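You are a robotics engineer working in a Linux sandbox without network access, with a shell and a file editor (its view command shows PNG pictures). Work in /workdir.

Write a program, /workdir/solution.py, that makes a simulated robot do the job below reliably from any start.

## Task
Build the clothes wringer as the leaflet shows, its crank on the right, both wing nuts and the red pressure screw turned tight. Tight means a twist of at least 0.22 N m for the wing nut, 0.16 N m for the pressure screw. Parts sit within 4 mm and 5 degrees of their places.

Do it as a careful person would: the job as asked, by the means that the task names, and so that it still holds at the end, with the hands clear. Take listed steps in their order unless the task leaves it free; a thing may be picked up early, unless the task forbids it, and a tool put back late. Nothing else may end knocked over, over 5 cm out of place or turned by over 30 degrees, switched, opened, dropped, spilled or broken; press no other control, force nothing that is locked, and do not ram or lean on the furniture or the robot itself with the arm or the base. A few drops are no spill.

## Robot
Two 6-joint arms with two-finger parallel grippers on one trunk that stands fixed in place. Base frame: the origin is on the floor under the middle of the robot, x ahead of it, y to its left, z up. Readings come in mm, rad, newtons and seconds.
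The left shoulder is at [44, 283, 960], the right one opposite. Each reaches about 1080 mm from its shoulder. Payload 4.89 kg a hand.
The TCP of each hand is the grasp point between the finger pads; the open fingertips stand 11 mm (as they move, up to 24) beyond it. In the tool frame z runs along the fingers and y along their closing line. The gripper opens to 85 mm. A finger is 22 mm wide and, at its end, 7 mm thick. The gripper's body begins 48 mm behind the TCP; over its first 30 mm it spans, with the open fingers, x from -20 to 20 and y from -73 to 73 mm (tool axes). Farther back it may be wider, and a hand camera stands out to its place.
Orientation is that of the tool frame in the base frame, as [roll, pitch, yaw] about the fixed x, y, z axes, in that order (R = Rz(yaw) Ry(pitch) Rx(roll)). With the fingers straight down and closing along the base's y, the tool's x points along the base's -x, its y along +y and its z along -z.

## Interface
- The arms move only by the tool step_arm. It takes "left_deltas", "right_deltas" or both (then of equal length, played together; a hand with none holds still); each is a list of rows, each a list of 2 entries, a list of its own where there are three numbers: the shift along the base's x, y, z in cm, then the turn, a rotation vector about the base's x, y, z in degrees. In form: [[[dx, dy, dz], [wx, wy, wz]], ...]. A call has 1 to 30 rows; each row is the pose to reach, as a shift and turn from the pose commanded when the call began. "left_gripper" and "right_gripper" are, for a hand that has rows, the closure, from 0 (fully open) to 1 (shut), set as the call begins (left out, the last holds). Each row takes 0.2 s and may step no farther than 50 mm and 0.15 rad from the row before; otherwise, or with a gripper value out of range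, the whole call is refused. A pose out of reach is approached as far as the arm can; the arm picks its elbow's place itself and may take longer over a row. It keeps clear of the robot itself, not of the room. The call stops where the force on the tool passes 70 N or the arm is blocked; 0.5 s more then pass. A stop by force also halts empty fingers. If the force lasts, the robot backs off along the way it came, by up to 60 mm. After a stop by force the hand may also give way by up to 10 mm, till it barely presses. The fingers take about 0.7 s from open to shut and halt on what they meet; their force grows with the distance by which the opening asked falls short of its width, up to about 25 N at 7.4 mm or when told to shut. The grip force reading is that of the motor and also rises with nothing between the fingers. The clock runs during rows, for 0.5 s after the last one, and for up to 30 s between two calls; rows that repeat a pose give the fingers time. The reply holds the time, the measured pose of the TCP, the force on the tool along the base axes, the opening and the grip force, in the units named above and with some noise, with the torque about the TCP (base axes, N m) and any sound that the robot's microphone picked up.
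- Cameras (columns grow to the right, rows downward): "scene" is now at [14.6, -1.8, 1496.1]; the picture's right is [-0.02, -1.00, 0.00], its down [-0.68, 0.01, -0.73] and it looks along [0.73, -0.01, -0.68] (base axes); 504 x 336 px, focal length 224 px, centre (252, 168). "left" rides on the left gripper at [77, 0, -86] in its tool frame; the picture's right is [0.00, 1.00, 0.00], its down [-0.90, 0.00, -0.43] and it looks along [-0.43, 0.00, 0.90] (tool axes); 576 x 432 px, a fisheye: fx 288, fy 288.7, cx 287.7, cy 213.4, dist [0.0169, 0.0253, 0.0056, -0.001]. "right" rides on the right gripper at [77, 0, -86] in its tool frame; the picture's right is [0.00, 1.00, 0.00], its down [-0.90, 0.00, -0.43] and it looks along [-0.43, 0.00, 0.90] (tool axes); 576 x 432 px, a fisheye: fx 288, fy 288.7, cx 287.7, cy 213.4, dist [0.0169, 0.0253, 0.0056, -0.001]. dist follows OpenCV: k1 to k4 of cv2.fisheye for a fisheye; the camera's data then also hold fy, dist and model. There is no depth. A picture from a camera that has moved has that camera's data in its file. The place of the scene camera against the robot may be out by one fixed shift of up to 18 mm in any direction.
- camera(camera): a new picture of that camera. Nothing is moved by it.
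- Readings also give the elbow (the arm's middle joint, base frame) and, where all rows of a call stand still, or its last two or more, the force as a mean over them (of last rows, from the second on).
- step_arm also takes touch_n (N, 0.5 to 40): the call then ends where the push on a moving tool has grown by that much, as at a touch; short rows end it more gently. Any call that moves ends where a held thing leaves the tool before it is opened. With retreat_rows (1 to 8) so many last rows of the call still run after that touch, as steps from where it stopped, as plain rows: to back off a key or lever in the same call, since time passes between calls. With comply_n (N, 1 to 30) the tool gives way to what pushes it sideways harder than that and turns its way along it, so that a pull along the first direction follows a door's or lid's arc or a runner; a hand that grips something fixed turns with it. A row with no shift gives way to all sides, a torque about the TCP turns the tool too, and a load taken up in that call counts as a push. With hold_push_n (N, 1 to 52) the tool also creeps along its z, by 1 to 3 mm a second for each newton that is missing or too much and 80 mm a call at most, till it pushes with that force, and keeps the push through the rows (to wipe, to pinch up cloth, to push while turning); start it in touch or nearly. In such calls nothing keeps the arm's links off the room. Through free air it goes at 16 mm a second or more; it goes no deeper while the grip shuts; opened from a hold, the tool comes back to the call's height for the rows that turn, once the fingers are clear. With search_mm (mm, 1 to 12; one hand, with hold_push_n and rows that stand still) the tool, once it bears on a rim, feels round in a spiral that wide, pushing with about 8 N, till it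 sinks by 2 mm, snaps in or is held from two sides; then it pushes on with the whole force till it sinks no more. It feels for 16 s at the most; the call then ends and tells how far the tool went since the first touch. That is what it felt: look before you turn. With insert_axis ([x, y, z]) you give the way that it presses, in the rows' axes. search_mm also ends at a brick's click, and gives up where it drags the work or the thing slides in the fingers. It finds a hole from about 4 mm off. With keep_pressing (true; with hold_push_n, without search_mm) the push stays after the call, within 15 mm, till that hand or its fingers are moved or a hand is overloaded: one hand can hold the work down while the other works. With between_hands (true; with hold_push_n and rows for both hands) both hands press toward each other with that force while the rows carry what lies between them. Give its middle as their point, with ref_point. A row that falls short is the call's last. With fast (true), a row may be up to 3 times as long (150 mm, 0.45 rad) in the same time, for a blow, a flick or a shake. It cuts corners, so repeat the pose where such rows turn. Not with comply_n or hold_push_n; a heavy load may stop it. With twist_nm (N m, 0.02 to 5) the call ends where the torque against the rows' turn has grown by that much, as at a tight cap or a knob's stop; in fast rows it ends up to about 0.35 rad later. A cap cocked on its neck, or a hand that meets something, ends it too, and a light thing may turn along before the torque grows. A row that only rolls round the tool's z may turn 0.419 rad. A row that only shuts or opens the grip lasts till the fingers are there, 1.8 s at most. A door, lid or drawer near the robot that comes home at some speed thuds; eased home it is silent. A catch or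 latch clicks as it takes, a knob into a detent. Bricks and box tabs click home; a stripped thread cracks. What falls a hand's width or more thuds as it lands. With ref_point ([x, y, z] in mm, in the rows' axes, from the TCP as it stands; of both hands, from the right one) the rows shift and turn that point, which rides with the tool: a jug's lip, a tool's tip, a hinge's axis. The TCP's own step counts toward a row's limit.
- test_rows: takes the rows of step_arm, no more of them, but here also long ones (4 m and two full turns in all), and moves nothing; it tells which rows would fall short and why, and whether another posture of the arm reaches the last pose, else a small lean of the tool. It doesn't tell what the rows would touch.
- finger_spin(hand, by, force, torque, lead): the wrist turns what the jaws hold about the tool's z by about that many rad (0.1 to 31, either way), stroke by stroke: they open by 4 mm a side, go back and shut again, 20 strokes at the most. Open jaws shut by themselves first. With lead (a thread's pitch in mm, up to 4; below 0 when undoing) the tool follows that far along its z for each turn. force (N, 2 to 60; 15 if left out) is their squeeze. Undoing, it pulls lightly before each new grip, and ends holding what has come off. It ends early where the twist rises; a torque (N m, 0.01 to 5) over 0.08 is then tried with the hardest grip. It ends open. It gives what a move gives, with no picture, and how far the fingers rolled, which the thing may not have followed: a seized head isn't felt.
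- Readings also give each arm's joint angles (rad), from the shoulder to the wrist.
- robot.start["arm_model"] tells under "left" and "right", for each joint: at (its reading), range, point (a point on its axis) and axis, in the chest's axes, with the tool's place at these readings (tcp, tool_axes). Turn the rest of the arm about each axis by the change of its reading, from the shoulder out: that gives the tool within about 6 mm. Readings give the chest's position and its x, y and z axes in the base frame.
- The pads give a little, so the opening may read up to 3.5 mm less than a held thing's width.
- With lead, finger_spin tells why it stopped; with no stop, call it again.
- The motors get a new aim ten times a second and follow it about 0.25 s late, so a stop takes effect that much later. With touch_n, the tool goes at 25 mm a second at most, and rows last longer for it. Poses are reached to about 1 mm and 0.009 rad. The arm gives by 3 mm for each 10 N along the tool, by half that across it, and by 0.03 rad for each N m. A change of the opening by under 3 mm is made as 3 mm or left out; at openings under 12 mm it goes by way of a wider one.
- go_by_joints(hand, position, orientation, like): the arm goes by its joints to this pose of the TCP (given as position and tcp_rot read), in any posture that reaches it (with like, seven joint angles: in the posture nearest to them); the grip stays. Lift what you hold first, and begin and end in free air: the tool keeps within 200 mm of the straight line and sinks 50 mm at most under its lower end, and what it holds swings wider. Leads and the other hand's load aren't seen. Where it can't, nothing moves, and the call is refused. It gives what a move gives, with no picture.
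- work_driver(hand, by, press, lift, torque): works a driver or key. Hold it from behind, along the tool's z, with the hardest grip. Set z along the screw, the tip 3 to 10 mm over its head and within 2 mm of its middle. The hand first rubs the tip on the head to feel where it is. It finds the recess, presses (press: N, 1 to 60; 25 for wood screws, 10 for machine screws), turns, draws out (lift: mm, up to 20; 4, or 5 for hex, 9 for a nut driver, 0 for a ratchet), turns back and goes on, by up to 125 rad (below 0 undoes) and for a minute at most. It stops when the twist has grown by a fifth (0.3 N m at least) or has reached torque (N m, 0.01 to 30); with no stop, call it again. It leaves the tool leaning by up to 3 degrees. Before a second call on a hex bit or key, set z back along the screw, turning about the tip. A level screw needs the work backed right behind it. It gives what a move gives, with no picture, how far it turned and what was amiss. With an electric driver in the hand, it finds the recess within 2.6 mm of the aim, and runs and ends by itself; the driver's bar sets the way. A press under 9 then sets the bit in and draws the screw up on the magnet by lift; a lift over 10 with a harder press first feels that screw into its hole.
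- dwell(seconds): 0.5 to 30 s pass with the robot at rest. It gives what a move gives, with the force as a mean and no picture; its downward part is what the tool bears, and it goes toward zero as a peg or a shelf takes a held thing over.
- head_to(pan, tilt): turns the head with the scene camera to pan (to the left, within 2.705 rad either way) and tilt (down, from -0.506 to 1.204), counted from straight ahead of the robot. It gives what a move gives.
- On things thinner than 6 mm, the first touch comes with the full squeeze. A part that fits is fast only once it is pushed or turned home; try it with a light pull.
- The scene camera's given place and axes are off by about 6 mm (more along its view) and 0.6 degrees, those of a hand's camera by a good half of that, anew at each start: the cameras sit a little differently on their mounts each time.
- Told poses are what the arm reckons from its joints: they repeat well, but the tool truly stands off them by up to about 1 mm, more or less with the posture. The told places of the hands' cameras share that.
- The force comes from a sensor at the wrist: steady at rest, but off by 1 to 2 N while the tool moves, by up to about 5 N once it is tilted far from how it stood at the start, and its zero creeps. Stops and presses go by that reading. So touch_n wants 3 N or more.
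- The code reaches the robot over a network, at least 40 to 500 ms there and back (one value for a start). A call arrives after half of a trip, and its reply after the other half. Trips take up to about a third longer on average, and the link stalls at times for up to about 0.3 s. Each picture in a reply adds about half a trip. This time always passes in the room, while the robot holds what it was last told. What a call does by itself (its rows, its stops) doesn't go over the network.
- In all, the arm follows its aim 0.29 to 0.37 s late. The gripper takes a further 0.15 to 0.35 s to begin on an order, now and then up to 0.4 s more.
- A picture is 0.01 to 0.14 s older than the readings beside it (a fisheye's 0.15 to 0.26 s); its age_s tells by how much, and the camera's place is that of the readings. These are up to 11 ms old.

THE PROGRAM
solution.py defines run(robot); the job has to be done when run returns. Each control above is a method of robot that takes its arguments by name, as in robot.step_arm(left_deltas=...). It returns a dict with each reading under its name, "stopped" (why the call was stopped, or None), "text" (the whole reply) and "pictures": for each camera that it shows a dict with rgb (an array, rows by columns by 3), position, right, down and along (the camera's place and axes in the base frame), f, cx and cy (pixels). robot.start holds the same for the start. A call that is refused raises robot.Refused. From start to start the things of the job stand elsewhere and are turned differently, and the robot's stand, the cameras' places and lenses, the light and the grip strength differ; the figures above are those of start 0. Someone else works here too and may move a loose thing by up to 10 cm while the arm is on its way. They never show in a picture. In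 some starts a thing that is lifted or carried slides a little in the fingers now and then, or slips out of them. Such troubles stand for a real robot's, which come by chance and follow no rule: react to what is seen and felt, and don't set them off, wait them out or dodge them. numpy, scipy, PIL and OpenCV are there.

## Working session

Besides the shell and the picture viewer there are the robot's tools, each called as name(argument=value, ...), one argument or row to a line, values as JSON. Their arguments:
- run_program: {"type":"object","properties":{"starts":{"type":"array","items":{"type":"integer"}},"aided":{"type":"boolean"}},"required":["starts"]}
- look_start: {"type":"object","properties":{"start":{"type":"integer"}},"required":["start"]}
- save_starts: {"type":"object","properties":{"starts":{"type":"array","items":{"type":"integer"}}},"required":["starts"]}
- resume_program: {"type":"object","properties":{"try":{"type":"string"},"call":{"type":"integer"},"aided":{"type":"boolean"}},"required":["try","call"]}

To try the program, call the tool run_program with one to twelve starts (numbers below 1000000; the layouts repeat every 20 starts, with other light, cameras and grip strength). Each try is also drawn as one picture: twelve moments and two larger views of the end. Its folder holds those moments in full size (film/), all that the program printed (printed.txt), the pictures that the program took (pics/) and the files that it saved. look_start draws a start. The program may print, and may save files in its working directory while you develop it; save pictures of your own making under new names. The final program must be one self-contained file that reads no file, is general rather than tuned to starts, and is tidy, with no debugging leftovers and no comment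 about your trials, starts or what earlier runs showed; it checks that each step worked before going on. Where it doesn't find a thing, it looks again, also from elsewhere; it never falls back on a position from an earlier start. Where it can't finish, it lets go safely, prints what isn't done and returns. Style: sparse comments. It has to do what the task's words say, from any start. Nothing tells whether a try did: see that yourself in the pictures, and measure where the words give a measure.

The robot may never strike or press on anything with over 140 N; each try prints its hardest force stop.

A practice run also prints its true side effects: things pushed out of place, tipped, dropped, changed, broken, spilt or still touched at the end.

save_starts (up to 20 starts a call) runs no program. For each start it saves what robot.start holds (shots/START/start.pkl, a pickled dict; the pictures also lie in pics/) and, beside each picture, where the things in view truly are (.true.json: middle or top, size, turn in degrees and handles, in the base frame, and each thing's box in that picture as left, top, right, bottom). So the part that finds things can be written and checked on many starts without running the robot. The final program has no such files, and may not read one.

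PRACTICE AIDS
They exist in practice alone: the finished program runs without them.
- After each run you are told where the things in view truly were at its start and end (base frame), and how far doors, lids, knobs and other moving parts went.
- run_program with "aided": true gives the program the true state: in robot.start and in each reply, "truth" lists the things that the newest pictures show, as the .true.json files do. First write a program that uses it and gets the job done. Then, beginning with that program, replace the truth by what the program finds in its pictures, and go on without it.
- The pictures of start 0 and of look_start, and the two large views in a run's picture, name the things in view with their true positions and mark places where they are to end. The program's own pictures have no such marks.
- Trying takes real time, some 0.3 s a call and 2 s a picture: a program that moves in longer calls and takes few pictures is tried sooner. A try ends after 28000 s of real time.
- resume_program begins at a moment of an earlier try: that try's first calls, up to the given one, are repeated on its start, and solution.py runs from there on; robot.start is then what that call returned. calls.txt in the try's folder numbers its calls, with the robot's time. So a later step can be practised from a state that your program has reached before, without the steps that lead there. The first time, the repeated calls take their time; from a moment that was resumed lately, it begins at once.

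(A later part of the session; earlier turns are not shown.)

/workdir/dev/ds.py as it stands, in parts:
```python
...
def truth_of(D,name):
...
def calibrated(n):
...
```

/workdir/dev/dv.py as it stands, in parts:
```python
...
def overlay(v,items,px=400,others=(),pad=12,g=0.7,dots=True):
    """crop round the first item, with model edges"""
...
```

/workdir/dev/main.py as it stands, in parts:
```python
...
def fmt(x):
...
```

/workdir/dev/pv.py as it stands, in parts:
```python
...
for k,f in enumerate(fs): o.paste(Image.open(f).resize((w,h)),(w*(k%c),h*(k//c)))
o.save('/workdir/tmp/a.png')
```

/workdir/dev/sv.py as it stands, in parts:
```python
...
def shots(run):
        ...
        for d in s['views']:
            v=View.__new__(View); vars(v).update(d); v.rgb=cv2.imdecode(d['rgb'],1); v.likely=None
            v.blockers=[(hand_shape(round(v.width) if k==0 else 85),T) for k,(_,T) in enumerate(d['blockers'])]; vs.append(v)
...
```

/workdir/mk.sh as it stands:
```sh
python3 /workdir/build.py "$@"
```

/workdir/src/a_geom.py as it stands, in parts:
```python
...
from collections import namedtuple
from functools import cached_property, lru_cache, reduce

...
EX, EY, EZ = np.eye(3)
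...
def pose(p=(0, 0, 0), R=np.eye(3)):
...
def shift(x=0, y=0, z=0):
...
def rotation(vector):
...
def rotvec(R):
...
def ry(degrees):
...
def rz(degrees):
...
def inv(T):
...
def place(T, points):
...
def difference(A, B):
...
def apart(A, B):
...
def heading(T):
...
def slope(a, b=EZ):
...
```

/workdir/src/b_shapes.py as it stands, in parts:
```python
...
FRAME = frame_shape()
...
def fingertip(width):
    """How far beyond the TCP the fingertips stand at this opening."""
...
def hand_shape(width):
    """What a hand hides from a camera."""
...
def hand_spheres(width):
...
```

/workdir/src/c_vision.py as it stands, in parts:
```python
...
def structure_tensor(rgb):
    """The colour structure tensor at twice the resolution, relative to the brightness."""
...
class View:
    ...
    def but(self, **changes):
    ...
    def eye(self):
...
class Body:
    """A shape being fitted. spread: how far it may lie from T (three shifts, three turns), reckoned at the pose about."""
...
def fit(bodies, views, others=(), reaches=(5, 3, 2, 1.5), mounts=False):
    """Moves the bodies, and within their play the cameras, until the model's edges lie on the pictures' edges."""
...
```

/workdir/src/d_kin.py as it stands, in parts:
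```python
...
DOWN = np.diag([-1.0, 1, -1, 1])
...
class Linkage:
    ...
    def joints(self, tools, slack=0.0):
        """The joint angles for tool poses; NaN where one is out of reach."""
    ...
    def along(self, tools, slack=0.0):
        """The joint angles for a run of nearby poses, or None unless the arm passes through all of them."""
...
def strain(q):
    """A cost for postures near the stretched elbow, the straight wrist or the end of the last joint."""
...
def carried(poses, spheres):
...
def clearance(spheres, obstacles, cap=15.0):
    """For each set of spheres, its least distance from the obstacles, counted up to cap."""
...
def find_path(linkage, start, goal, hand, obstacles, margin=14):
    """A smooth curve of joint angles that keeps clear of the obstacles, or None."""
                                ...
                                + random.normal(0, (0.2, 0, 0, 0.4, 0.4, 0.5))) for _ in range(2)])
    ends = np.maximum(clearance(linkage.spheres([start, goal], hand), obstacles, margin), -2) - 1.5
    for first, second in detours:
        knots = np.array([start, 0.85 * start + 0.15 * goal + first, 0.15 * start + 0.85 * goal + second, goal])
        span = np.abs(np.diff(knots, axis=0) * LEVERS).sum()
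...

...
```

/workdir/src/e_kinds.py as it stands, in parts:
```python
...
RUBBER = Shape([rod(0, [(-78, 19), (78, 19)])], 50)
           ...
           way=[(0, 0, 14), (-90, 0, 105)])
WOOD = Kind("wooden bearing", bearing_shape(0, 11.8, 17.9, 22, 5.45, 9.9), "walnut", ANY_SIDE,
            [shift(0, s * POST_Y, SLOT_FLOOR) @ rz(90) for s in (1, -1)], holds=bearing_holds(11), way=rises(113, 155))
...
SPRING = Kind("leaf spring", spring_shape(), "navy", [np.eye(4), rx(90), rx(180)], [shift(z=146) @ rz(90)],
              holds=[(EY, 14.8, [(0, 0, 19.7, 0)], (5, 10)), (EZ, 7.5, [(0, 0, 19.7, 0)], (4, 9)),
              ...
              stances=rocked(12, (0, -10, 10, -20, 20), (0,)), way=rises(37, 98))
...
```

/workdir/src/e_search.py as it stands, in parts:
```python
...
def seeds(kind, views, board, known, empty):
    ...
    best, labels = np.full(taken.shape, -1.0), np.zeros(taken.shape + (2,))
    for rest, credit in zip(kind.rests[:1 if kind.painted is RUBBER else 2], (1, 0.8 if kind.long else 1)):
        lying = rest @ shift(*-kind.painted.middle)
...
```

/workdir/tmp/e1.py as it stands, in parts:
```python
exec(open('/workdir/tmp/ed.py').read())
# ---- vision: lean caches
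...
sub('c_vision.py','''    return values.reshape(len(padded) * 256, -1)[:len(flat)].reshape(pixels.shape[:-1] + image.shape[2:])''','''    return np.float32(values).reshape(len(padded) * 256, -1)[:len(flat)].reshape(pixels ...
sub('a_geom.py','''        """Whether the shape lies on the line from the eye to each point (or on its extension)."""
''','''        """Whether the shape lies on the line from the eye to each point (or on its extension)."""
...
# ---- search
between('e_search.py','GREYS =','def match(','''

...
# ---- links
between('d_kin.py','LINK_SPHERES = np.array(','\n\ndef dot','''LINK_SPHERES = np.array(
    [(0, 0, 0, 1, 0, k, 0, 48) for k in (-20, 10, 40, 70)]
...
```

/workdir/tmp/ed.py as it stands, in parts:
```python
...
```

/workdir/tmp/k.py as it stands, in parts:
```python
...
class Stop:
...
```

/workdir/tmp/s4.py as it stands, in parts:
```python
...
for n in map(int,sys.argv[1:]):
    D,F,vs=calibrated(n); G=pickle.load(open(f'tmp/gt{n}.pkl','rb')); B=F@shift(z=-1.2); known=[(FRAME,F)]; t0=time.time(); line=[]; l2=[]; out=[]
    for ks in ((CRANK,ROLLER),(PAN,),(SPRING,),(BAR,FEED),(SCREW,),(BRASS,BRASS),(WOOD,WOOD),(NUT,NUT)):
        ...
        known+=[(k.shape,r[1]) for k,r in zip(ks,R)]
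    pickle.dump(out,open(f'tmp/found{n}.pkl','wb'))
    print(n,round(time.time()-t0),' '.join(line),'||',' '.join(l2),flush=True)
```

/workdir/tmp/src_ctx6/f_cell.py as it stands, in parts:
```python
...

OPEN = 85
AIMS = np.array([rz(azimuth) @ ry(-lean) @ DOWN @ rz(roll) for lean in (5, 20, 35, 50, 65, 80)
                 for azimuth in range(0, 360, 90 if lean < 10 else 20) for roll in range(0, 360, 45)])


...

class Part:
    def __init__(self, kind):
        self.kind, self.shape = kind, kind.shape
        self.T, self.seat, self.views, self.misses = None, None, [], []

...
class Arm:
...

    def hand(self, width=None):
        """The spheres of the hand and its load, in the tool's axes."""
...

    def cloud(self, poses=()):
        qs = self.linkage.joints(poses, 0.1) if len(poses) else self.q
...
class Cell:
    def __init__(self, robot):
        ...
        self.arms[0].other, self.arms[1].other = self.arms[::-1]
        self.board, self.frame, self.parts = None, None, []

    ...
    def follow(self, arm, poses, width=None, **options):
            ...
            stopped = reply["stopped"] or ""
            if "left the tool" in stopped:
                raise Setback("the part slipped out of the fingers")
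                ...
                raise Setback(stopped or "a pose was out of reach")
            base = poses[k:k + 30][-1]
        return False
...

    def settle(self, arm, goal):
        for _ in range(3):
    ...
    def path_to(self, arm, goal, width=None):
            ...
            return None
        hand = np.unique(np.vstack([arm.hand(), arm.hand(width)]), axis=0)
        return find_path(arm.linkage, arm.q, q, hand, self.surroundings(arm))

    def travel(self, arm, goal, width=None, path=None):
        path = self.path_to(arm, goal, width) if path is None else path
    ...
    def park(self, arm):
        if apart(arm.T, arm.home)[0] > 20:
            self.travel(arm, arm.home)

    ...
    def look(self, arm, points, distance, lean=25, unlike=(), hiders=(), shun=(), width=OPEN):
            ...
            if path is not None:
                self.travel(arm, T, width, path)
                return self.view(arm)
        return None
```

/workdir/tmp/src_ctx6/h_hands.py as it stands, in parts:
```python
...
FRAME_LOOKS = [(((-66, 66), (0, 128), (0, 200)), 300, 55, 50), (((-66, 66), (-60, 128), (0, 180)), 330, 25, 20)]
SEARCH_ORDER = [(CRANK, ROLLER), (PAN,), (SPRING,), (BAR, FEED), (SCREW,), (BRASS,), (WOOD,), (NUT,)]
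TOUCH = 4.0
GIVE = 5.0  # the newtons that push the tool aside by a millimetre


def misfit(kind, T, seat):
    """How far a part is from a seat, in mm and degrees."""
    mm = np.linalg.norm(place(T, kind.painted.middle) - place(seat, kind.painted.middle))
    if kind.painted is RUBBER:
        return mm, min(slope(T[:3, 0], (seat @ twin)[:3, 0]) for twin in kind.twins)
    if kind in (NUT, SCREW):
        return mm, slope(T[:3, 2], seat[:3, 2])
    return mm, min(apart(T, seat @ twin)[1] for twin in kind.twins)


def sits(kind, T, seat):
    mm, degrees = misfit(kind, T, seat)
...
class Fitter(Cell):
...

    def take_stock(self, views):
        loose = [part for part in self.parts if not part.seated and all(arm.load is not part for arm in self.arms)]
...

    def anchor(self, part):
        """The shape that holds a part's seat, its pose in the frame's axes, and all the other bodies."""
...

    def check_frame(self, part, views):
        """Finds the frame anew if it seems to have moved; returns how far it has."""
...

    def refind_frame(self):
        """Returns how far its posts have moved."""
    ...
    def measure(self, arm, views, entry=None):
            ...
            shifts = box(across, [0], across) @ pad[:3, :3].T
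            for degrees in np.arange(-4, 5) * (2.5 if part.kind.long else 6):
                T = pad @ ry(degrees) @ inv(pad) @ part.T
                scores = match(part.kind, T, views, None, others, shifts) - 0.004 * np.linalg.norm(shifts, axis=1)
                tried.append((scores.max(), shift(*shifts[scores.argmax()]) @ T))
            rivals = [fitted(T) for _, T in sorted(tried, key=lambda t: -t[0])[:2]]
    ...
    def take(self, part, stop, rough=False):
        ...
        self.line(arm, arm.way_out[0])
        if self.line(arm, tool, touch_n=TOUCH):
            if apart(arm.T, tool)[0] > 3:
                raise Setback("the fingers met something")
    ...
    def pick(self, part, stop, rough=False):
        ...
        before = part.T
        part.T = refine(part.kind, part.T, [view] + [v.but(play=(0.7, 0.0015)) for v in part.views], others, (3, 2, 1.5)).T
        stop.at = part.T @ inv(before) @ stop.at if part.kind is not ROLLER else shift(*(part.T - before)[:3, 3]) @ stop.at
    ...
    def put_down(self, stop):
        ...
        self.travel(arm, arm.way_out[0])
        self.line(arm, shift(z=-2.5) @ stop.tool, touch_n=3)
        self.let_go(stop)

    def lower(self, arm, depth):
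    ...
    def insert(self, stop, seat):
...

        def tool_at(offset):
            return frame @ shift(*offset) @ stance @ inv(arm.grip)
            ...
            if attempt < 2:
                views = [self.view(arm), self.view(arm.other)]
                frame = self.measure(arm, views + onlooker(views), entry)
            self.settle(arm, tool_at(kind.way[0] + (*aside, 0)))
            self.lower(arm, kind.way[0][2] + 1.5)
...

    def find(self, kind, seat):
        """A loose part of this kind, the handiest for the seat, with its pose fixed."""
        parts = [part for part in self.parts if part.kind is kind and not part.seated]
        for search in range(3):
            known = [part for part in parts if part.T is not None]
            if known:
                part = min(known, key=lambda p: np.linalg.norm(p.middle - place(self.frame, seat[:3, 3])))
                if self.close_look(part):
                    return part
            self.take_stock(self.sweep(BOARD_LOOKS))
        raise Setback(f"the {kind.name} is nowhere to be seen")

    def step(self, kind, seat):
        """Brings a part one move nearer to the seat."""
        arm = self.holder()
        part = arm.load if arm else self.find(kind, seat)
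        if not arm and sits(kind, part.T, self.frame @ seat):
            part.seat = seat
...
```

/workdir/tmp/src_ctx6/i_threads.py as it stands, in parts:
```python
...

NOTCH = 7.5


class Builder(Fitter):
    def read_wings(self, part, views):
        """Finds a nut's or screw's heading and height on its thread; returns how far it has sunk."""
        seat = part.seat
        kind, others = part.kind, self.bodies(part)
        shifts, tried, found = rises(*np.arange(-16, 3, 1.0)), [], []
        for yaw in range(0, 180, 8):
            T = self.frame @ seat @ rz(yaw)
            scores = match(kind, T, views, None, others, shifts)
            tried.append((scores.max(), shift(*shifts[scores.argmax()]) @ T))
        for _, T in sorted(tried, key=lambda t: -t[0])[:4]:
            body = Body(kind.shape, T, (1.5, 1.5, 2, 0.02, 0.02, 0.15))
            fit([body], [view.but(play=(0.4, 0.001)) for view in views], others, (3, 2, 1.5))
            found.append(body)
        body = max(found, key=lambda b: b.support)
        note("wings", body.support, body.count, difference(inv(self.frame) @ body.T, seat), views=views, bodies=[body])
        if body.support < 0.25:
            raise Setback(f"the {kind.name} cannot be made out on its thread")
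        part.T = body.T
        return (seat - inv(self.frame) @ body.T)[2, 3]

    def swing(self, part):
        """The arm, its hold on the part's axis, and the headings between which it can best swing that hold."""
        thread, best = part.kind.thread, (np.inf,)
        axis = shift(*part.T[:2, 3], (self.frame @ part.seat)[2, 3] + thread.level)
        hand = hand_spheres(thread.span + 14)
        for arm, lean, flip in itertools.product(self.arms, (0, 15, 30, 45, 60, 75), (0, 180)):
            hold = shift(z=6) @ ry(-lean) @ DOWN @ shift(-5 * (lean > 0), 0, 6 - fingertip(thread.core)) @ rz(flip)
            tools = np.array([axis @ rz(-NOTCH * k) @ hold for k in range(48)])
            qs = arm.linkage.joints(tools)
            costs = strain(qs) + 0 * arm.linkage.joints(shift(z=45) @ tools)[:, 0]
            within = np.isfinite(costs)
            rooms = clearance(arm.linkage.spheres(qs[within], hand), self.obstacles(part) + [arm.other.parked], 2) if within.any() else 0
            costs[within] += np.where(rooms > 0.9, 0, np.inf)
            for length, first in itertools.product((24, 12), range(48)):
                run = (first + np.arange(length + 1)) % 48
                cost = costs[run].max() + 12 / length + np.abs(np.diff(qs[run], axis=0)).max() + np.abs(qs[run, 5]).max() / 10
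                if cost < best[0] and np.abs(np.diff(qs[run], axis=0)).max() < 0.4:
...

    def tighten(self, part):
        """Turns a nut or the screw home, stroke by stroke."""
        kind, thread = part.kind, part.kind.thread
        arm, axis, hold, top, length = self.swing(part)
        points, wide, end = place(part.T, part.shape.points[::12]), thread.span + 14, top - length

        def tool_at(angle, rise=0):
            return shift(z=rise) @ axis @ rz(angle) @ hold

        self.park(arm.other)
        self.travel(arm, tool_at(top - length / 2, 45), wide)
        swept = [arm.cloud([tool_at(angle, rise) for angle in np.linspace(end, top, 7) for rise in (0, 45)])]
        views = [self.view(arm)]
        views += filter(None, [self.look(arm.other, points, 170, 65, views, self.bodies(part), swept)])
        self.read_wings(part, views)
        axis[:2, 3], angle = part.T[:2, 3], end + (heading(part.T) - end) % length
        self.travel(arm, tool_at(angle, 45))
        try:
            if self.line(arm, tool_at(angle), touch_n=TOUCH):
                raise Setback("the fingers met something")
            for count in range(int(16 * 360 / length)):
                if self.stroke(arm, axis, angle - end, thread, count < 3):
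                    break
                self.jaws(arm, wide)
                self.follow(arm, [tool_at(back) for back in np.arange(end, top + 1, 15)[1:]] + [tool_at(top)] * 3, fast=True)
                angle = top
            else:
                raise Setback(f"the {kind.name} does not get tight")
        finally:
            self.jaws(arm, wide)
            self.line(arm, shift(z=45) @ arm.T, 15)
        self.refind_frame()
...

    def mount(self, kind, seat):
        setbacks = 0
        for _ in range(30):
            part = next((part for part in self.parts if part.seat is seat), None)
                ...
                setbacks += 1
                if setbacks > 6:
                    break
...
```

```bash
cd /workdir && cat > tmp/e2.py <<'E'
exec(open('/workdir/tmp/ed.py').read())
sub('/workdir/dev/sv.py','v.likely=None','v.colours=None; v.tensor=structure_tensor(v.rgb)')
# ---- cell
sub('f_cell.py','''class Part:''','''class OutOfReach(Setback):
    pass


class Part:''')
between('f_cell.py','    def hand(self','    def cloud','''    def hand(self, width=None, slide=0):
        """The spheres of the hand and its load, in the tool's axes, with room for the load to pivot by so many degrees."""
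        spheres = [hand_spheres(round(self.width if width is None else width))]
        if self.load:
            spheres += list(carried([ry(degrees) @ self.grip for degrees in {-slide, 0, slide}], self.load.shape.spheres))
        return np.vstack(spheres)

''')
between('f_cell.py','            if "left the tool" in stopped:','            base = poses[k:k','''            if "left the tool" in stopped or any(each.load and each.width < 1 for each in self.arms):
                raise Setback("the part slipped out of the fingers")
            if "asked" in stopped:
                return True
            if stopped:
                raise Setback(stopped)
            if "out of reach" in reply["text"]:
                note("  short", [l for l in reply["text"].split("\\n") if "out of reach" in l], arm.T[:3, 3], arm.q)
                raise OutOfReach("a pose was out of reach")
''')
sub('f_cell.py','''    def settle(self''','''    def feel(self, arm, goal, force=TOUCH):
        """Moves the tool straight to the goal till it meets something twice in one place; returns whether it has."""
        touch = None
        while self.line(arm, goal, touch_n=force):
            if touch is not None and apart(goal, touch)[0] - apart(goal, arm.T)[0] < 2:
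                return True
            touch = arm.T
        return False

    def settle(self''')
sub('f_cell.py','OPEN = 85\n','OPEN = 85\nTOUCH = 4.0\nGIVE = 5.0  # the newtons that push the tool aside by a millimetre\n')
sub('h_hands.py','TOUCH = 4.0\nGIVE = 5.0  # the newtons that push the tool aside by a millimetre\n','')
between('f_cell.py','        hand = np.unique(np.vstack([arm.hand()','    def travel','''        for slide in (9, 0) if arm.load and arm.load.kind.long else (0,):
            hand = np.unique(np.vstack([arm.hand(None, slide), arm.hand(width)]), axis=0)
            path = find_path(arm.linkage, arm.q, q, hand, self.surroundings(arm))
            if path is not None:
                return path
        return None

''')
sub('f_cell.py','''                self.travel(arm, T, width, path)
                return self.view(arm)
''','''                with suppress(OutOfReach):
                    self.travel(arm, T, width, path)
                    return self.view(arm)
''')
sub('a_geom.py','from functools import','from contextlib import suppress\nfrom functools import')
sub('f_cell.py','''        if apart(arm.T, arm.home)[0] > 20:
            self.travel(arm, arm.home)''','''        if apart(arm.T, arm.home)[0] > 20:
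            self.travel(arm, arm.home)''')
sub('d_kin.py','''    for first, second in detours:
''','''    for first, second in detours if ends.min() > -5 else ():
''')
sub('d_kin.py','ends = np.maximum(clearance(linkage.spheres([start, goal], hand), obstacles, margin), -2) - 1.5','ends = clearance(linkage.spheres([start, goal], hand), obstacles, margin) - 1.5')
# ---- hands
sub('h_hands.py','SEARCH_ORDER =','WIDE_LOOKS = [(((-250, 100), (330, 560), [0]), 320, 25, OPEN), (((-280, -66), (-100, 150), [0]), 240, 40, OPEN)]\nSEARCH_ORDER =')
between('h_hands.py','def misfit(','def sits','''def misfit(kind, T, seat):
    """How far a part is from a seat, in mm and degrees."""
    offset = place(T, kind.painted.middle) - place(seat, kind.painted.middle)
    if kind.thread:
        return np.linalg.norm(offset - np.clip(offset[2], -10, 0) * EZ), slope(T[:3, 2], seat[:3, 2])
    if kind.painted is RUBBER:
        return np.linalg.norm(offset), min(slope(T[:3, 0], (seat @ twin)[:3, 0]) for twin in kind.twins)
    return np.linalg.norm(offset), min(apart(T, seat @ twin)[1] for twin in kind.twins)


''')
between('h_hands.py','    def take_stock','    def anchor','''    def take_stock(self, views, wanted=None, empty=()):
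        """Finds all loose parts. Of the wanted kind, the likeliest find is kept however doubtful it is."""
        loose = [part for part in self.parts if not part.seated and all(arm.load is not part for arm in self.arms)]
        for part in loose:
            part.T = None
        for kinds in SEARCH_ORDER:
            parts = [part for part in loose if part.kind in kinds]
            found = identify([part.kind for part in parts], views, self.board, self.bodies(), wanted, empty) if parts else []
            best = max((score for part, (score, _) in zip(parts, found) if part.kind is wanted), default=None)
            for part, (score, T) in zip(parts, found):
                part.T = T if score > 0.5 or score == best else None
            note("stock", kinds[0].name, [score for score, _ in found], [fmt(place(inv(self.board), T[:3, 3])) for _, T in found]) if min([1] + [score for score, _ in found]) < 0.7 or wanted in kinds else None

    def close_look(self, part):
        """Fixes the pose of a lying part from nearby; returns whether it is there."""
        kind, spot = part.kind, place(part.T, part.kind.painted.middle)
        arm = self.nearest(spot)
        self.park(arm.other)
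        points, others, self.close_ups = place(part.T, part.shape.points[::12]), self.hiders(part), []
        views = self.close_ups
        for k, lean in enumerate((20, 45, 55, 35)):
            views += filter(None, [self.look(arm, points, 250 if kind.long else 165, lean, views, others)])
            if k > 0 and views:
                found = polish(kind, part.T, views, self.board, others)
                for thorough in (False, True):
                    if found[0] < 0.9 or not thorough:
                        found = better(found, examine(kind, spot, heading(part.T), views, self.board, others, thorough), 0.02 + 0.06 * thorough)
                score, T = found
                note("close", kind.name, score, apart(T, part.T), place(inv(self.board), T[:3, 3]), slope(T[:3, 2]))
                if score > (0.9 if k < 3 else 0.6):
                    part.T = shift(z=np.clip(sunken(kind, T, self.board), 0, 4)) @ T
                    return True
                if score < 0.4:
                    break
        return False

''')
sub('h_hands.py','for v in part.views]','for v in self.close_ups]')
sub('f_cell.py','self.T, self.seat, self.views, self.misses = None, None, [], []','self.T, self.seat, self.misses = None, None, []')
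sub('f_cell.py','self.board, self.frame, self.parts = None, None, []','self.board, self.frame, self.parts, self.close_ups = None, None, [], []')
between('h_hands.py','    def check_frame','    def refind_frame','''    def frame_seems_moved(self, part, views):
        shape, at, others = self.anchor(part)
        body = Body(shape, self.frame @ at, (3, 3, 1, 0.002, 0.002, 0.02))
        fit([body], [view.but(play=(0.7, 0.002)) for view in views], others + [(part.shape, part.T)], (4, 3, 2, 1.5))
        mm, degrees = apart(body.T, body.prior)
        note("frame", body.support, body.count, difference(body.T, body.prior))
        return body.count > 100 and (body.support < 0.38 or mm > 2.5 or degrees > 0.8)

''')
sub('h_hands.py','for degrees in np.arange(-4, 5) * (2.5 if part.kind.long else 6):','for degrees in np.arange(-30, 31, 2.5 if part.kind.long else 6):')
sub('h_hands.py','- 0.004 * np.linalg.norm(shifts, axis=1)\n                tried','- 0.004 * np.linalg.norm(shifts, axis=1) - abs(degrees) / 500\n                tried')
sub('h_hands.py','''        if self.line(arm, tool, touch_n=TOUCH):
            if apart''','''        if self.feel(arm, tool):
            if apart''')
sub('h_hands.py','self.line(arm, shift(z=-2.5) @ stop.tool, touch_n=3)','self.feel(arm, shift(z=-2.5) @ stop.tool, 3)')
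between('h_hands.py','        def tool_at(offset):','        self.let_go(stop)\n        self.confirm','''        def slack():
            return pose(R=rotation(rotvec(stop.grasp.T @ arm.grip) * kind.axle))

        def tool_at(offset):
            return frame @ shift(*offset) @ stance @ slack() @ inv(arm.grip)

        def both_views():
            hiders, own = self.bodies(part) + [(hand_shape(round(arm.width)), tool_at(kind.way[0]))], self.view(arm)
            return [own, self.look(arm.other, entry, 260 if kind.long else 170, 65, [own], hiders, swept) or self.view(arm.other)]

        def approach():
            self.park(arm.other)
            self.travel(arm, tool_at(kind.way[-1]))
            return both_views()

        def has_room():
            tool = stop.at @ slack() @ inv(arm.grip)
            return stop.room(arm.linkage.along(strung(tool, stop.way), 0.03), arm.width) > -1

        views = approach()
        frame = self.measure(arm, views, entry)
        if self.frame_seems_moved(part, views):
            if self.refind_frame() > 2:
                return
            frame = self.measure(arm, approach(), entry)
        if not has_room():
            note("no room")
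            return
        arm.way_out, arm.jams = [tool_at(kind.way[-1])], arm.jams + 1
        self.line(arm, tool_at(kind.way[-1]))
        if self.feel(arm, tool_at(kind.way[0])):
            raise Setback("the part met something over its seat")
        arm.way_out = [tool_at(offset) for offset in kind.way]
        for attempt, aside in enumerate([(0, 0), (0, 0), (1, 0), (-1, 0), (0, 1), (0, -1)]):
            earlier = self.view(arm.other)
            views = both_views() + [earlier] if attempt < 2 else [self.view(arm), earlier]
            frame = self.measure(arm, views, entry)
            if not has_room():
                note("no room")
                return
            self.settle(arm, tool_at(kind.way[0] + (*aside, 0)))
            self.lower(arm, kind.way[0][2] + 1.5)
            height = (inv(frame) @ part.T - stance)[2, 3]
            note("descend", height)
            if height < 2:
                break
            self.line(arm, shift(z=kind.way[0][2] - height) @ arm.T, 15)
        else:
            raise Setback("the part does not go in")
''')
sub('h_hands.py','''        def both_views():
            hiders, own = self.bodies(part) + [(hand_shape(round(arm.width)), tool_at(kind.way[0]))], self.view(arm)
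            return [own, self.look(arm.other, entry, 260 if kind.long else 170, 65, [own], hiders, swept) or self.view(arm.other)]
''','''        def with_onlooker(views):
            hiders = self.bodies(part) + [(hand_shape(round(arm.width)), tool_at(kind.way[0]))]
            return views + [self.look(arm.other, entry, 260 if kind.long else 170, 65, views, hiders, swept) or self.view(arm.other)]
''')
sub('h_hands.py','return both_views()','return with_onlooker([self.view(arm)])')
sub('h_hands.py','''            earlier = self.view(arm.other)
            views = both_views() + [earlier] if attempt < 2 else [self.view(arm), earlier]
            frame = self.measure(arm, views, entry)
''','''            views = [self.view(arm), self.view(arm.other)]
            frame = self.measure(arm, with_onlooker(views) if attempt < 2 else views, entry)
''')
between('h_hands.py','    def find(self','    def step(','''    def find(self, kind, seat):
        """A loose part of this kind, the handiest for the seat, with its pose fixed."""
        parts, empty = [part for part in self.parts if part.kind is kind and not part.seated], []
        for search in range(6):
            known = [part for part in parts if part.T is not None]
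            if known:
                part = min(known, key=lambda p: np.linalg.norm(p.middle - place(self.frame, seat[:3, 3])))
                if self.close_look(part):
                    return part
                empty += [place(part.T, kind.painted.middle)] * (search > 0)
            if search == 2:
                part.T = self.frame @ seat
            else:
                self.take_stock(self.sweep(BOARD_LOOKS + WIDE_LOOKS * (search > 0)), kind, empty)
        raise Setback(f"the {kind.name} is nowhere to be seen")

''')
# ---- threads
between('i_threads.py','NOTCH = 7.5','    def read_wings','''NOTCH = 7.5


class Wrench:
    """A hand that turns a nut or the screw in clockwise strokes, between the headings top and end.
    The side forces tell it where to grip (centre) and what to turn about (axis)."""

    def __init__(self, cell, part):
        self.cell, self.name, self.thread, self.wide = cell, part.kind.name, part.kind.thread, part.kind.thread.span + 14
        self.centre = self.axis = shift(*part.T[:2, 3], (cell.frame @ part.seat)[2, 3] + self.thread.level)
        cost, self.arm, self.hold, self.top, self.length = min(self.swings(cell.obstacles(part)), key=lambda swing: swing[0], default=[None] * 5)
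        if cost is None:
            raise Setback(f"there is no way to turn the {self.name}")
        self.end, self.zero = self.top - self.length, np.zeros(4)
        self.guard = 0.12 + 0.13 * np.hypot(*self.hold[:2, 2])  # a leaning hand feels twist less clearly
        note("swing", cost, self.arm.name, slope(self.hold[:3, 2], -EZ), self.top, self.length)

    def swings(self, obstacles):
        """Yields the cost, arm, hold, top and length of each stroke of a half or a quarter turn that there is room for."""
        for arm, lean, flip in itertools.product(self.cell.arms, (0, 15, 30, 45, 60, 75), (0, 180)):
            beyond = 7 * np.sin(np.radians(lean)) - 5 * np.cos(np.radians(lean))
            hold = shift(beyond, 0, 6) @ ry(-lean) @ DOWN @ shift(-5, 0, 6 - fingertip(self.thread.core)) @ rz(flip)
            tools = np.array([self.centre @ rz(-NOTCH * k) @ hold for k in range(48)])
            qs = arm.linkage.joints(tools)
            costs = strain(qs) + 0 * arm.linkage.joints(shift(z=45) @ tools)[:, 0]
            within = np.flatnonzero(np.isfinite(costs))
            if len(within):
                rooms = clearance(arm.linkage.spheres(qs[within], hand_spheres(self.wide)), obstacles + [arm.other.parked], 2)
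                costs[within[rooms < 0.9]] = np.nan
            for length, first in itertools.product((24, 12), range(48)):
                run = (first + np.arange(length + 1)) % 48
                jump = np.abs(np.diff(qs[run], axis=0)).max()
                if np.isfinite(costs[run]).all() and jump < 0.4:
                    cost = costs[run].max() + 12 / length + jump + np.abs(qs[run, 5]).max() / 10 + lean / 150
                    yield cost, arm, hold, -NOTCH * first, NOTCH * length

    def tool_at(self, angle, rise=0):
        return shift(z=rise) @ self.centre @ rz(angle) @ self.hold

    @property
    def left(self):
        """The degrees that remain of the stroke."""
        return (heading(self.arm.T @ inv(self.hold)) - self.end + 60) % 360 - 60

    def load(self, readings=1):
        """The force on the tool and its torque about the axis, as a mean over some readings."""
        arm, loads = self.arm, []
        for k in range(readings):
            self.cell.follow(arm, [arm.T] * (k > 0))
            loads.append([*arm.force, arm.torque[2] + np.cross(arm.T[:3, 3] - self.axis[:3, 3], arm.force)[2] / 1000])
        note("   loads", [round(l[3], 2) for l in loads]) if readings > 1 else None
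        return np.mean(loads, 0)

    def grip(self):
        self.zero = self.load()
        self.cell.jaws(self.arm, 0)
        note("  shut", self.arm.width, (self.load() - self.zero)[:3], (self.load() - self.zero)[3])
        if not self.thread.core - 5 < self.arm.width < self.thread.span + 3:
            raise Setback("the fingers missed the wings")
        self.centre = shift(*0.6 * (self.load() - self.zero)[:2] / GIVE) @ self.centre

    def release(self):
        self.cell.jaws(self.arm, self.wide)

    def turn(self, degrees, **options):
        """Turns what the jaws hold, following the thread down and giving way to the present force."""
        arm, ease = self.arm, shift(*(self.load() - self.zero)[:3] / GIVE)
        poses = [ease @ self.axis @ shift(z=(self.thread.pitch + 1) * angle / 360) @ rz(angle) @ inv(self.axis) @ arm.T
                 for angle in np.linspace(0, -degrees, int(degrees / 6) + 2)[1:]]
        stopped = self.cell.follow(arm, poses + poses[-1:] * 2, **options)
        note("  turn", stopped, self.left, (self.load() - self.zero)[:3], (self.load() - self.zero)[3], (arm.T - self.axis)[2, 3], self.axis[:2, 3])
        return stopped

    def run_on(self):
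        """Turns to the end of the stroke; returns False where the thread gets stiff on the way."""
        while self.left > 4:
            degrees = self.left / np.ceil(self.left / 48)
            if self.turn(degrees, twist_nm=self.guard) or (self.load() - self.zero)[3] > self.guard - 0.02:
                return False
            if degrees > 25:
                error = np.linalg.solve(np.eye(2) - rz(-degrees)[:2, :2], (self.load() - self.zero)[:2] / GIVE)
                self.axis = shift(*np.clip(0.3 * error, -0.5, 0.5)) @ self.axis
        return True

    def probe(self, degrees):
        """Turns a little; returns the twist that this took, against the reading with open jaws."""
        self.turn(degrees)
        held = self.load(3)
        self.release()
        return (held - self.load(3))[3]

    def drive(self):
        """Turns till two probes in a row find the thread tight."""
        enough, twist, stiff = self.thread.tight + 0.09, 0, False
        for _ in range(int(14 * 360 / self.length) + 30):
            if self.left < 4:
                back = [self.tool_at(angle) for angle in np.arange(self.end, self.top + 1, NOTCH)[1:]]
                self.cell.follow(self.arm, back + back[-1:] * 2)
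            self.grip()
            stiff = stiff or not self.run_on()
            if stiff and self.left >= 4:
                before, twist = twist, self.probe(4 if twist > enough else 6)
                note("  probe", twist)
                if min(before, twist) > enough:
                    return
                stiff = twist > 0.09
            else:
                self.release()
        raise Setback(f"the {self.name} does not get tight")


class Builder(Fitter):
''')
between('i_threads.py','    def swing(self, part):','    def mount(','''    def tighten(self, part):
        """Turns a nut or the screw home, and looks whether it has come down all the way."""
        wrench, points = Wrench(self, part), place(part.T, part.shape.points[::12])
        arm = wrench.arm
        self.park(arm.other)
        self.travel(arm, wrench.tool_at(wrench.top - wrench.length / 2, 45), wrench.wide)
        swept = [arm.cloud([wrench.tool_at(angle, rise) for angle in np.linspace(wrench.end, wrench.top, 7) for rise in (0, 45)])]
        views = [self.view(arm)]
        views += filter(None, [self.look(arm.other, points, 170, 65, views, self.bodies(part), swept)])
        self.read_wings(part, views)
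        wrench.centre = wrench.axis = shift(*part.T[:2, 3], wrench.centre[2, 3])
        angle = wrench.end + (heading(part.T) - wrench.end) % wrench.length
        self.travel(arm, wrench.tool_at(angle, 45))
        try:
            if self.feel(arm, wrench.tool_at(angle)):
                raise Setback("the fingers met something")
            wrench.drive()
        except Setback:
            wrench.release()
            raise
        finally:
            self.line(arm, shift(z=45) @ arm.T, 15)
            self.refind_frame()
        arm, views = self.nearest(points.mean(0)), []
        self.park(arm.other)
        for lean in (50, 65):
            views += filter(None, [self.look(arm, points, 170, lean, views, self.bodies(part))])
        if self.read_wings(part, views) < part.kind.thread.travel:
            raise Setback(f"the {part.kind.name} jams before it is home")

''')
sub('i_threads.py','''        if body.support < 0.25:
            raise''','''        if body.support < 0.25 or not sits(kind, body.T, self.frame @ seat):
            part.seat = None
            raise''')
sub('i_threads.py','for _ in range(30):','for _ in range(40):')
sub('i_threads.py','if setbacks > 6:','if setbacks > 8:')
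E
python3 tmp/e2.py && ./mk.sh && export OMP_NUM_THREADS=1 OPENBLAS_NUM_THREADS=1 && cat tmp/t5.py && (python3 tmp/s4.py 1 3 5 7 9 11 13 15 17 19 > tmp/o1.txt 2>&1 & python3 tmp/s4.py 0 2 4 6 8 10 12 14 16 18 > tmp/o2.txt 2>&1; wait; cat tmp/o1.txt tmp/o2.txt | cut -c1-230)
```

```text
from p1 import *
import solution as S
for n in (15,):
    class F(fake.Fake):
        def step_arm(s,**a):
            if a.get('fast'): a={k:([r for r in v for _ in (0,)] if 0 else v) for k,v in a.items()}; ap=S.apart; S.apart=lambda A,B:(0,0)
            r=fake.Fake.step_arm(s,**a)
            if a.get('fast'): S.apart=ap
            for h in('left','right'): r[h+'_gripper_width']=max(r[h+'_gripper_width'],15); r[h+'_wrist_torque']=[0,0,0.0 if r[h+'_gripper_width']>16 else s.t/500]
            return r
    c0=cell_of(n); c=S.Builder(S.Counted(F(n,S))); c.frame,c.board=c0.frame,c0.board; S.NOW[:]='wing nut',c
    for kind in S.LEAFLET:
        for seat in kind.seats:
            p=S.Part(kind); p.T=c.frame@seat; p.seat=seat; c.parts.append(p)
    c.parts.pop()
    for a in c.arms: c.park(a)
    c.read_wings=lambda *a:8; c.refind_frame=lambda:0
    c.tighten(c.parts[9]); print(len(S.LOG),*S.LOG[:8],*S.LOG[-4:],sep='\n')
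    c.lower(c.arms[0],114); print(*S.LOG[-4:],sep='\n')
    p=c.parts[11]; arm=c.arms[0]; c.travel(arm,S.shift(600,100,1000)@S.DOWN); arm.load=p; arm.grip=S.inv(S.SCREW.grasps[0].T); p.seat=None; c.jaws(arm,0)
    v=[c.view(arm)]; c.refind_frame=lambda:1; print(c.check_frame(p,v)); c.measure(arm,v,S.place(p.T,p.shape.points)); c.confirm(p,S.SCREW.seats[0],v); c.stand_back(); print(*S.LOG[-4:],sep='\n')
1 31 cr 1.62 pl 1.54 dr 1.36 le 1.30 to 1.55 fe 1.41/11,180 pr 1.04 br 1.20 br 1.11 wo 0.90/1,178 wo 0.89 wi 1.09 wi 1.20 || 
3 39 cr 1.63 pl 1.50 dr 1.19/5,4 le 1.38 to 1.61 fe 1.50 pr 1.23 br 1.15 br 1.16 wo 1.05 wo 0.97/1,179 wi 1.14 wi 1.32 || 
5 31 cr 1.81 pl 1.57 dr 1.44 le 1.31 to 1.30 fe 1.42 pr 1.31 br 1.16 br 1.23 wo 0.78 wo 1.04 wi 1.01 wi 1.06 || 
7 43 cr 1.66 pl 1.51 dr 1.15 le 1.29 to 1.55 fe 1.37 pr 1.10/1,10 br 1.01 br 1.16 wo 0.77 wo 0.75 wi 0.81 wi 1.15 || pr 1.13 br 1.20 br 1.21 wo 0.81 wo 1.02 wi 1.11 wi 1.26
9 53 cr 1.65 pl 1.50 dr 1.35 le 1.32 to 1.43 fe 1.46 pr 1.19 br 1.14 br 1.16 wo 0.85 wo 0.85 wi 1.01 wi 1.03 || pr 1.15/2,5 br 1.23 br 1.27 wo 1.06 wo 0.99 wi 1.00 wi 1.04
11 37 cr 1.67 pl 1.46 dr 1.26 le 1.39 to 1.35 fe 1.36 pr 1.23 br 1.22 br 1.14 wo 0.93 wo 0.81 wi 0.99 wi 0.89 || 
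13 40 cr 1.68 pl 1.47 dr 1.12 le 1.22 to 1.46 fe 1.25 pr 1.06 br 1.01 br 0.97 wo 0.83 wo 0.83 wi 1.04 wi 0.93 || pr 1.06 br 1.05 br 1.15 wo 0.98 wo 0.88 wi 1.13 wi 1.03
15 51 cr 1.77 pl 1.61 dr 1.45 le 1.35 to 1.55 fe 1.27 pr 1.05 br 1.27 br 1.18 wo 0.91 wo 0.84 wi 0.94 wi 0.93 || pr 1.02 br 1.23 br 1.10 wo 1.09 wo 1.06 wi 1.03 wi 0.93
17 56 cr 1.74 pl 1.49 dr 1.42 le 1.27 to 1.56 fe 0.85/18,180 pr 1.07 br 1.05 br 1.22 wo 0.87 wo 0.92 wi 0.94 wi 1.03 || pr 0.95/1,5 br 1.30 br 1.24 wo 0.93 wo 0.98/3,1 wi 1.06 wi 0.95
19 51 cr 1.72 pl 1.52 dr 1.34 le 1.36 to 1.46 fe 0.81/13,180 pr 1.05 br 1.18 br 1.17 wo 0.83 wo 0.77/2,177 wi 1.07 wi 1.03 || pr 1.19 br 1.19 br 1.17/2,1 wo 0.92 wo 0.95/0,180 wi 1.19 wi 1.08
0 31 cr 1.72 pl 1.54 dr 1.08 le 1.37 to 1.63 fe 1.12/16,80 pr 1.08 br 1.11 br 1.22 wo 0.91 wo 0.98 wi 1.15 wi 1.04 || 
2 47 cr 1.72 pl 1.57 dr 1.50 le 1.45 to 1.65 fe 1.42 pr 1.16 br 1.19 br 1.20 wo 0.98 wo 0.95 wi 0.97 wi 1.07 || pr 1.15 br 1.37 br 1.31 wo 1.03 wo 1.03 wi 1.25 wi 1.05
4 41 cr 1.66 pl 1.43 dr 1.30 le 1.32 to 1.53 fe 1.35 pr 1.23 br 1.11 br 0.99 wo 0.93 wo 0.88 wi 0.99 wi 1.01 || pr 1.18/3,2 br 1.21 br 1.14 wo 1.08 wo 0.92 wi 0.81/2,25 wi 1.00
6 44 cr 1.75 pl 1.60 dr 1.17 le 1.35 to 1.46 fe 1.37 pr 1.04 br 1.05 br 1.22 wo 0.85/0,179 wo 0.92 wi 0.94 wi 1.14 || pr 0.96 br 1.21 br 1.34 wo 0.94/1,180 wo 0.94 wi 1.09 wi 1.05
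8 30 cr 1.70 pl 1.50 dr 1.21 le 1.27 to 1.43 fe 1.34 pr 1.09 br 1.22 br 1.16 wo 0.75 wo 0.74 wi 0.99 wi 0.89 || 
10 43 cr 1.81 pl 1.60 dr 1.27 le 1.45 to 1.62 fe 1.00/13,180 pr 1.09 br 1.09 br 1.12 wo 0.86 wo 0.82 wi 0.86 wi 1.18 || pr 1.04 br 1.23 br 1.13 wo 0.92 wo 0.83 wi 0.94/1,7 wi 1.01
12 52 cr 1.64 pl 1.59 dr 1.42 le 1.33 to 1.59 fe 1.32 pr 1.05 br 1.21 br 1.06 wo 0.96 wo 0.94 wi 1.01 wi 1.21 || pr 0.97/4,11 br 1.33 br 1.21 wo 1.01 wo 1.03 wi 1.27 wi 1.26
14 60 cr 1.77 pl 1.37 dr 1.19/4,12 le 1.37 to 1.41 fe 1.13 pr 1.23 br 1.03 br 1.04 wo 0.90 wo 0.88 wi 0.84/2,15 wi 0.86/0,13 || pr 1.30 br 1.17 br 1.18 wo 0.96 wo 1.12 wi 0.90 wi 0.51/3,30
16 55 cr 1.69 pl 1.40 dr 1.42 le 1.43 to 1.46 fe 1.50 pr 1.32 br 1.28 br 1.13 wo 0.96 wo 0.97 wi 1.15 wi 0.85/2,20 || pr 1.24 br 1.18 br 1.26 wo 1.17 wo 1.19 wi 1.21 wi 0.98
18 51 cr 1.67 pl 1.50 dr 1.30 le 1.30 to 1.50 fe 1.29 pr 1.16 br 1.22 br 1.25 wo 0.91 wo 0.84 wi 0.99 wi 1.11 || pr 1.07/2,1 br 1.25 br 1.19 wo 0.96 wo 0.58/3,14 wi 1.06 wi 1.15
```

```bash
cd /workdir && cat > tmp/e3.py <<'E'
exec(open('/workdir/tmp/ed.py').read())
sub('e_search.py','kind.rests[:1 if kind.painted is RUBBER else 2]','kind.rests[:1 if kind.long and kind is not SPRING else 2]')
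E
python3 tmp/e3.py; export OMP_NUM_THREADS=1 OPENBLAS_NUM_THREADS=1; ./mk.sh; cat > tmp/s5.py <<'E'
import sys,time; sys.path[:0]=['/workdir/dev','/workdir/tmp']
from ds import *; import tool,dv
ims=[]
for n in (1,3,6,19):
    D,F,vs=calibrated(n); G=pickle.load(open(f'tmp/gt{n}.pkl','rb')); B=F@shift(z=-1.2)
    fo=[T for nm,T in pickle.load(open(f'tmp/found{n}.pkl','rb')) if 'wood' in nm]
    for g in G:
        if 'wood' in g[0]:
            T=min(fo,key=lambda T:np.linalg.norm(T[:3,3]-g[1][:3,3])); c=place(T,WOOD.shape.middle)
            ws=[v for v in vs[12:] if v.d['tag'][1]==WOOD.name and np.linalg.norm(np.subtract(v.d['tag'][2],c))<30]
            print(n,'gt up',round(slope(g[1][:3,2])),'found up',round(slope(T[:3,2])),len(ws),[round(polish(WOOD,X,ws or best_views(vs[:12],c,[],3),B,[(FRAME,F)])[0],2) for X in (g[1],T)],[ (t['centre'],t.get('yaw'),t.get('tilt')) for t in truth_of(D,'wooden bearing') if np.linalg.norm(np.subtract(t['centre'],c))<8][:2])
            if abs(slope(g[1][:3,2])-slope(T[:3,2]))>90 and n in(6,19): ims+=[dv.overlay(v,[(WOOD.shape,X)],250,pad=12,dots=d) for v in ws[:2] for X,d in ((T,False),(g[1],True))]
cv2.imwrite('tmp/a.png',tool.grid(ims,4))
E
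python3 tmp/s5.py; (python3 tmp/s4.py 1 17 19 > tmp/o1.txt 2>&1 & python3 tmp/s4.py 0 10 14 > tmp/o2.txt 2>&1; wait; cat tmp/o1.txt tmp/o2.txt | cut -c1-130)
```

```text
1 gt up 2 found up 2 2 [np.float64(0.18), np.float64(0.22)] [([810.0, 151.0, 760.0], 9.0, 0)]
1 gt up 180 found up 2 2 [np.float64(0.08), np.float64(0.12)] [([832.0, 27.0, 760.0], 168.0, 0)]
3 gt up 179 found up 1 2 [np.float64(1.03), np.float64(1.08)] [([591.0, 211.0, 751.0], -110.0, 0)]
3 gt up 0 found up 0 2 [np.float64(1.05), np.float64(1.07)] [([711.0, -26.0, 760.0], 72.0, 0)]
6 gt up 1 found up 2 2 [np.float64(0.94), np.float64(0.94)] [([664.0, 75.0, 760.0], -133.0, 0), ([665.0, 74.0, 760.0], -134.0, 0)]
6 gt up 179 found up 2 2 [np.float64(0.9), np.float64(0.93)] [([700.0, 20.0, 760.0], 10.0, 0)]
19 gt up 180 found up 1 2 [np.float64(0.93), np.float64(0.95)] [([802.0, 398.0, 751.0], 179.0, 0)]
19 gt up 1 found up 1 2 [np.float64(0.91), np.float64(0.92)] [([827.0, -149.0, 760.0], 4.0, 0)]
1 29 cr 1.62 pl 1.54 dr 1.36 le 1.30 to 1.55 fe 1.41/11,180 pr 1.04 br 1.20 br 1.11 wo 0.90/1,178 wo 0.89 wi 1.09 wi 1.20 || 
17 54 cr 1.74 pl 1.49 dr 1.42 le 1.27 to 1.56 fe 1.35 pr 1.07 br 1.05 br 1.22 wo 0.87 wo 0.92 wi 0.94 wi 1.03 || pr 0.95/1,5 br 1.
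19 47 cr 1.72 pl 1.52 dr 1.34 le 1.36 to 1.46 fe 1.34 pr 1.05 br 1.18 br 1.17 wo 0.83 wo 0.77/2,177 wi 1.07 wi 1.03 || pr 1.19 br 
0 27 cr 1.72 pl 1.54 dr 1.08 le 1.37 to 1.63 fe 1.43 pr 1.08 br 1.11 br 1.22 wo 0.91 wo 0.98 wi 1.15 wi 1.04 || 
10 46 cr 1.81 pl 1.60 dr 1.27 le 1.45 to 1.62 fe 1.49 pr 1.09 br 1.09 br 1.12 wo 0.86 wo 0.82 wi 0.86 wi 1.18 || pr 1.04 br 1.23 b
14 59 cr 1.77 pl 1.37 dr 1.19/4,12 le 1.37 to 1.41 fe 1.13 pr 1.23 br 1.03 br 1.04 wo 0.90 wo 0.88 wi 0.84/2,15 wi 0.86/0,13 || pr
```

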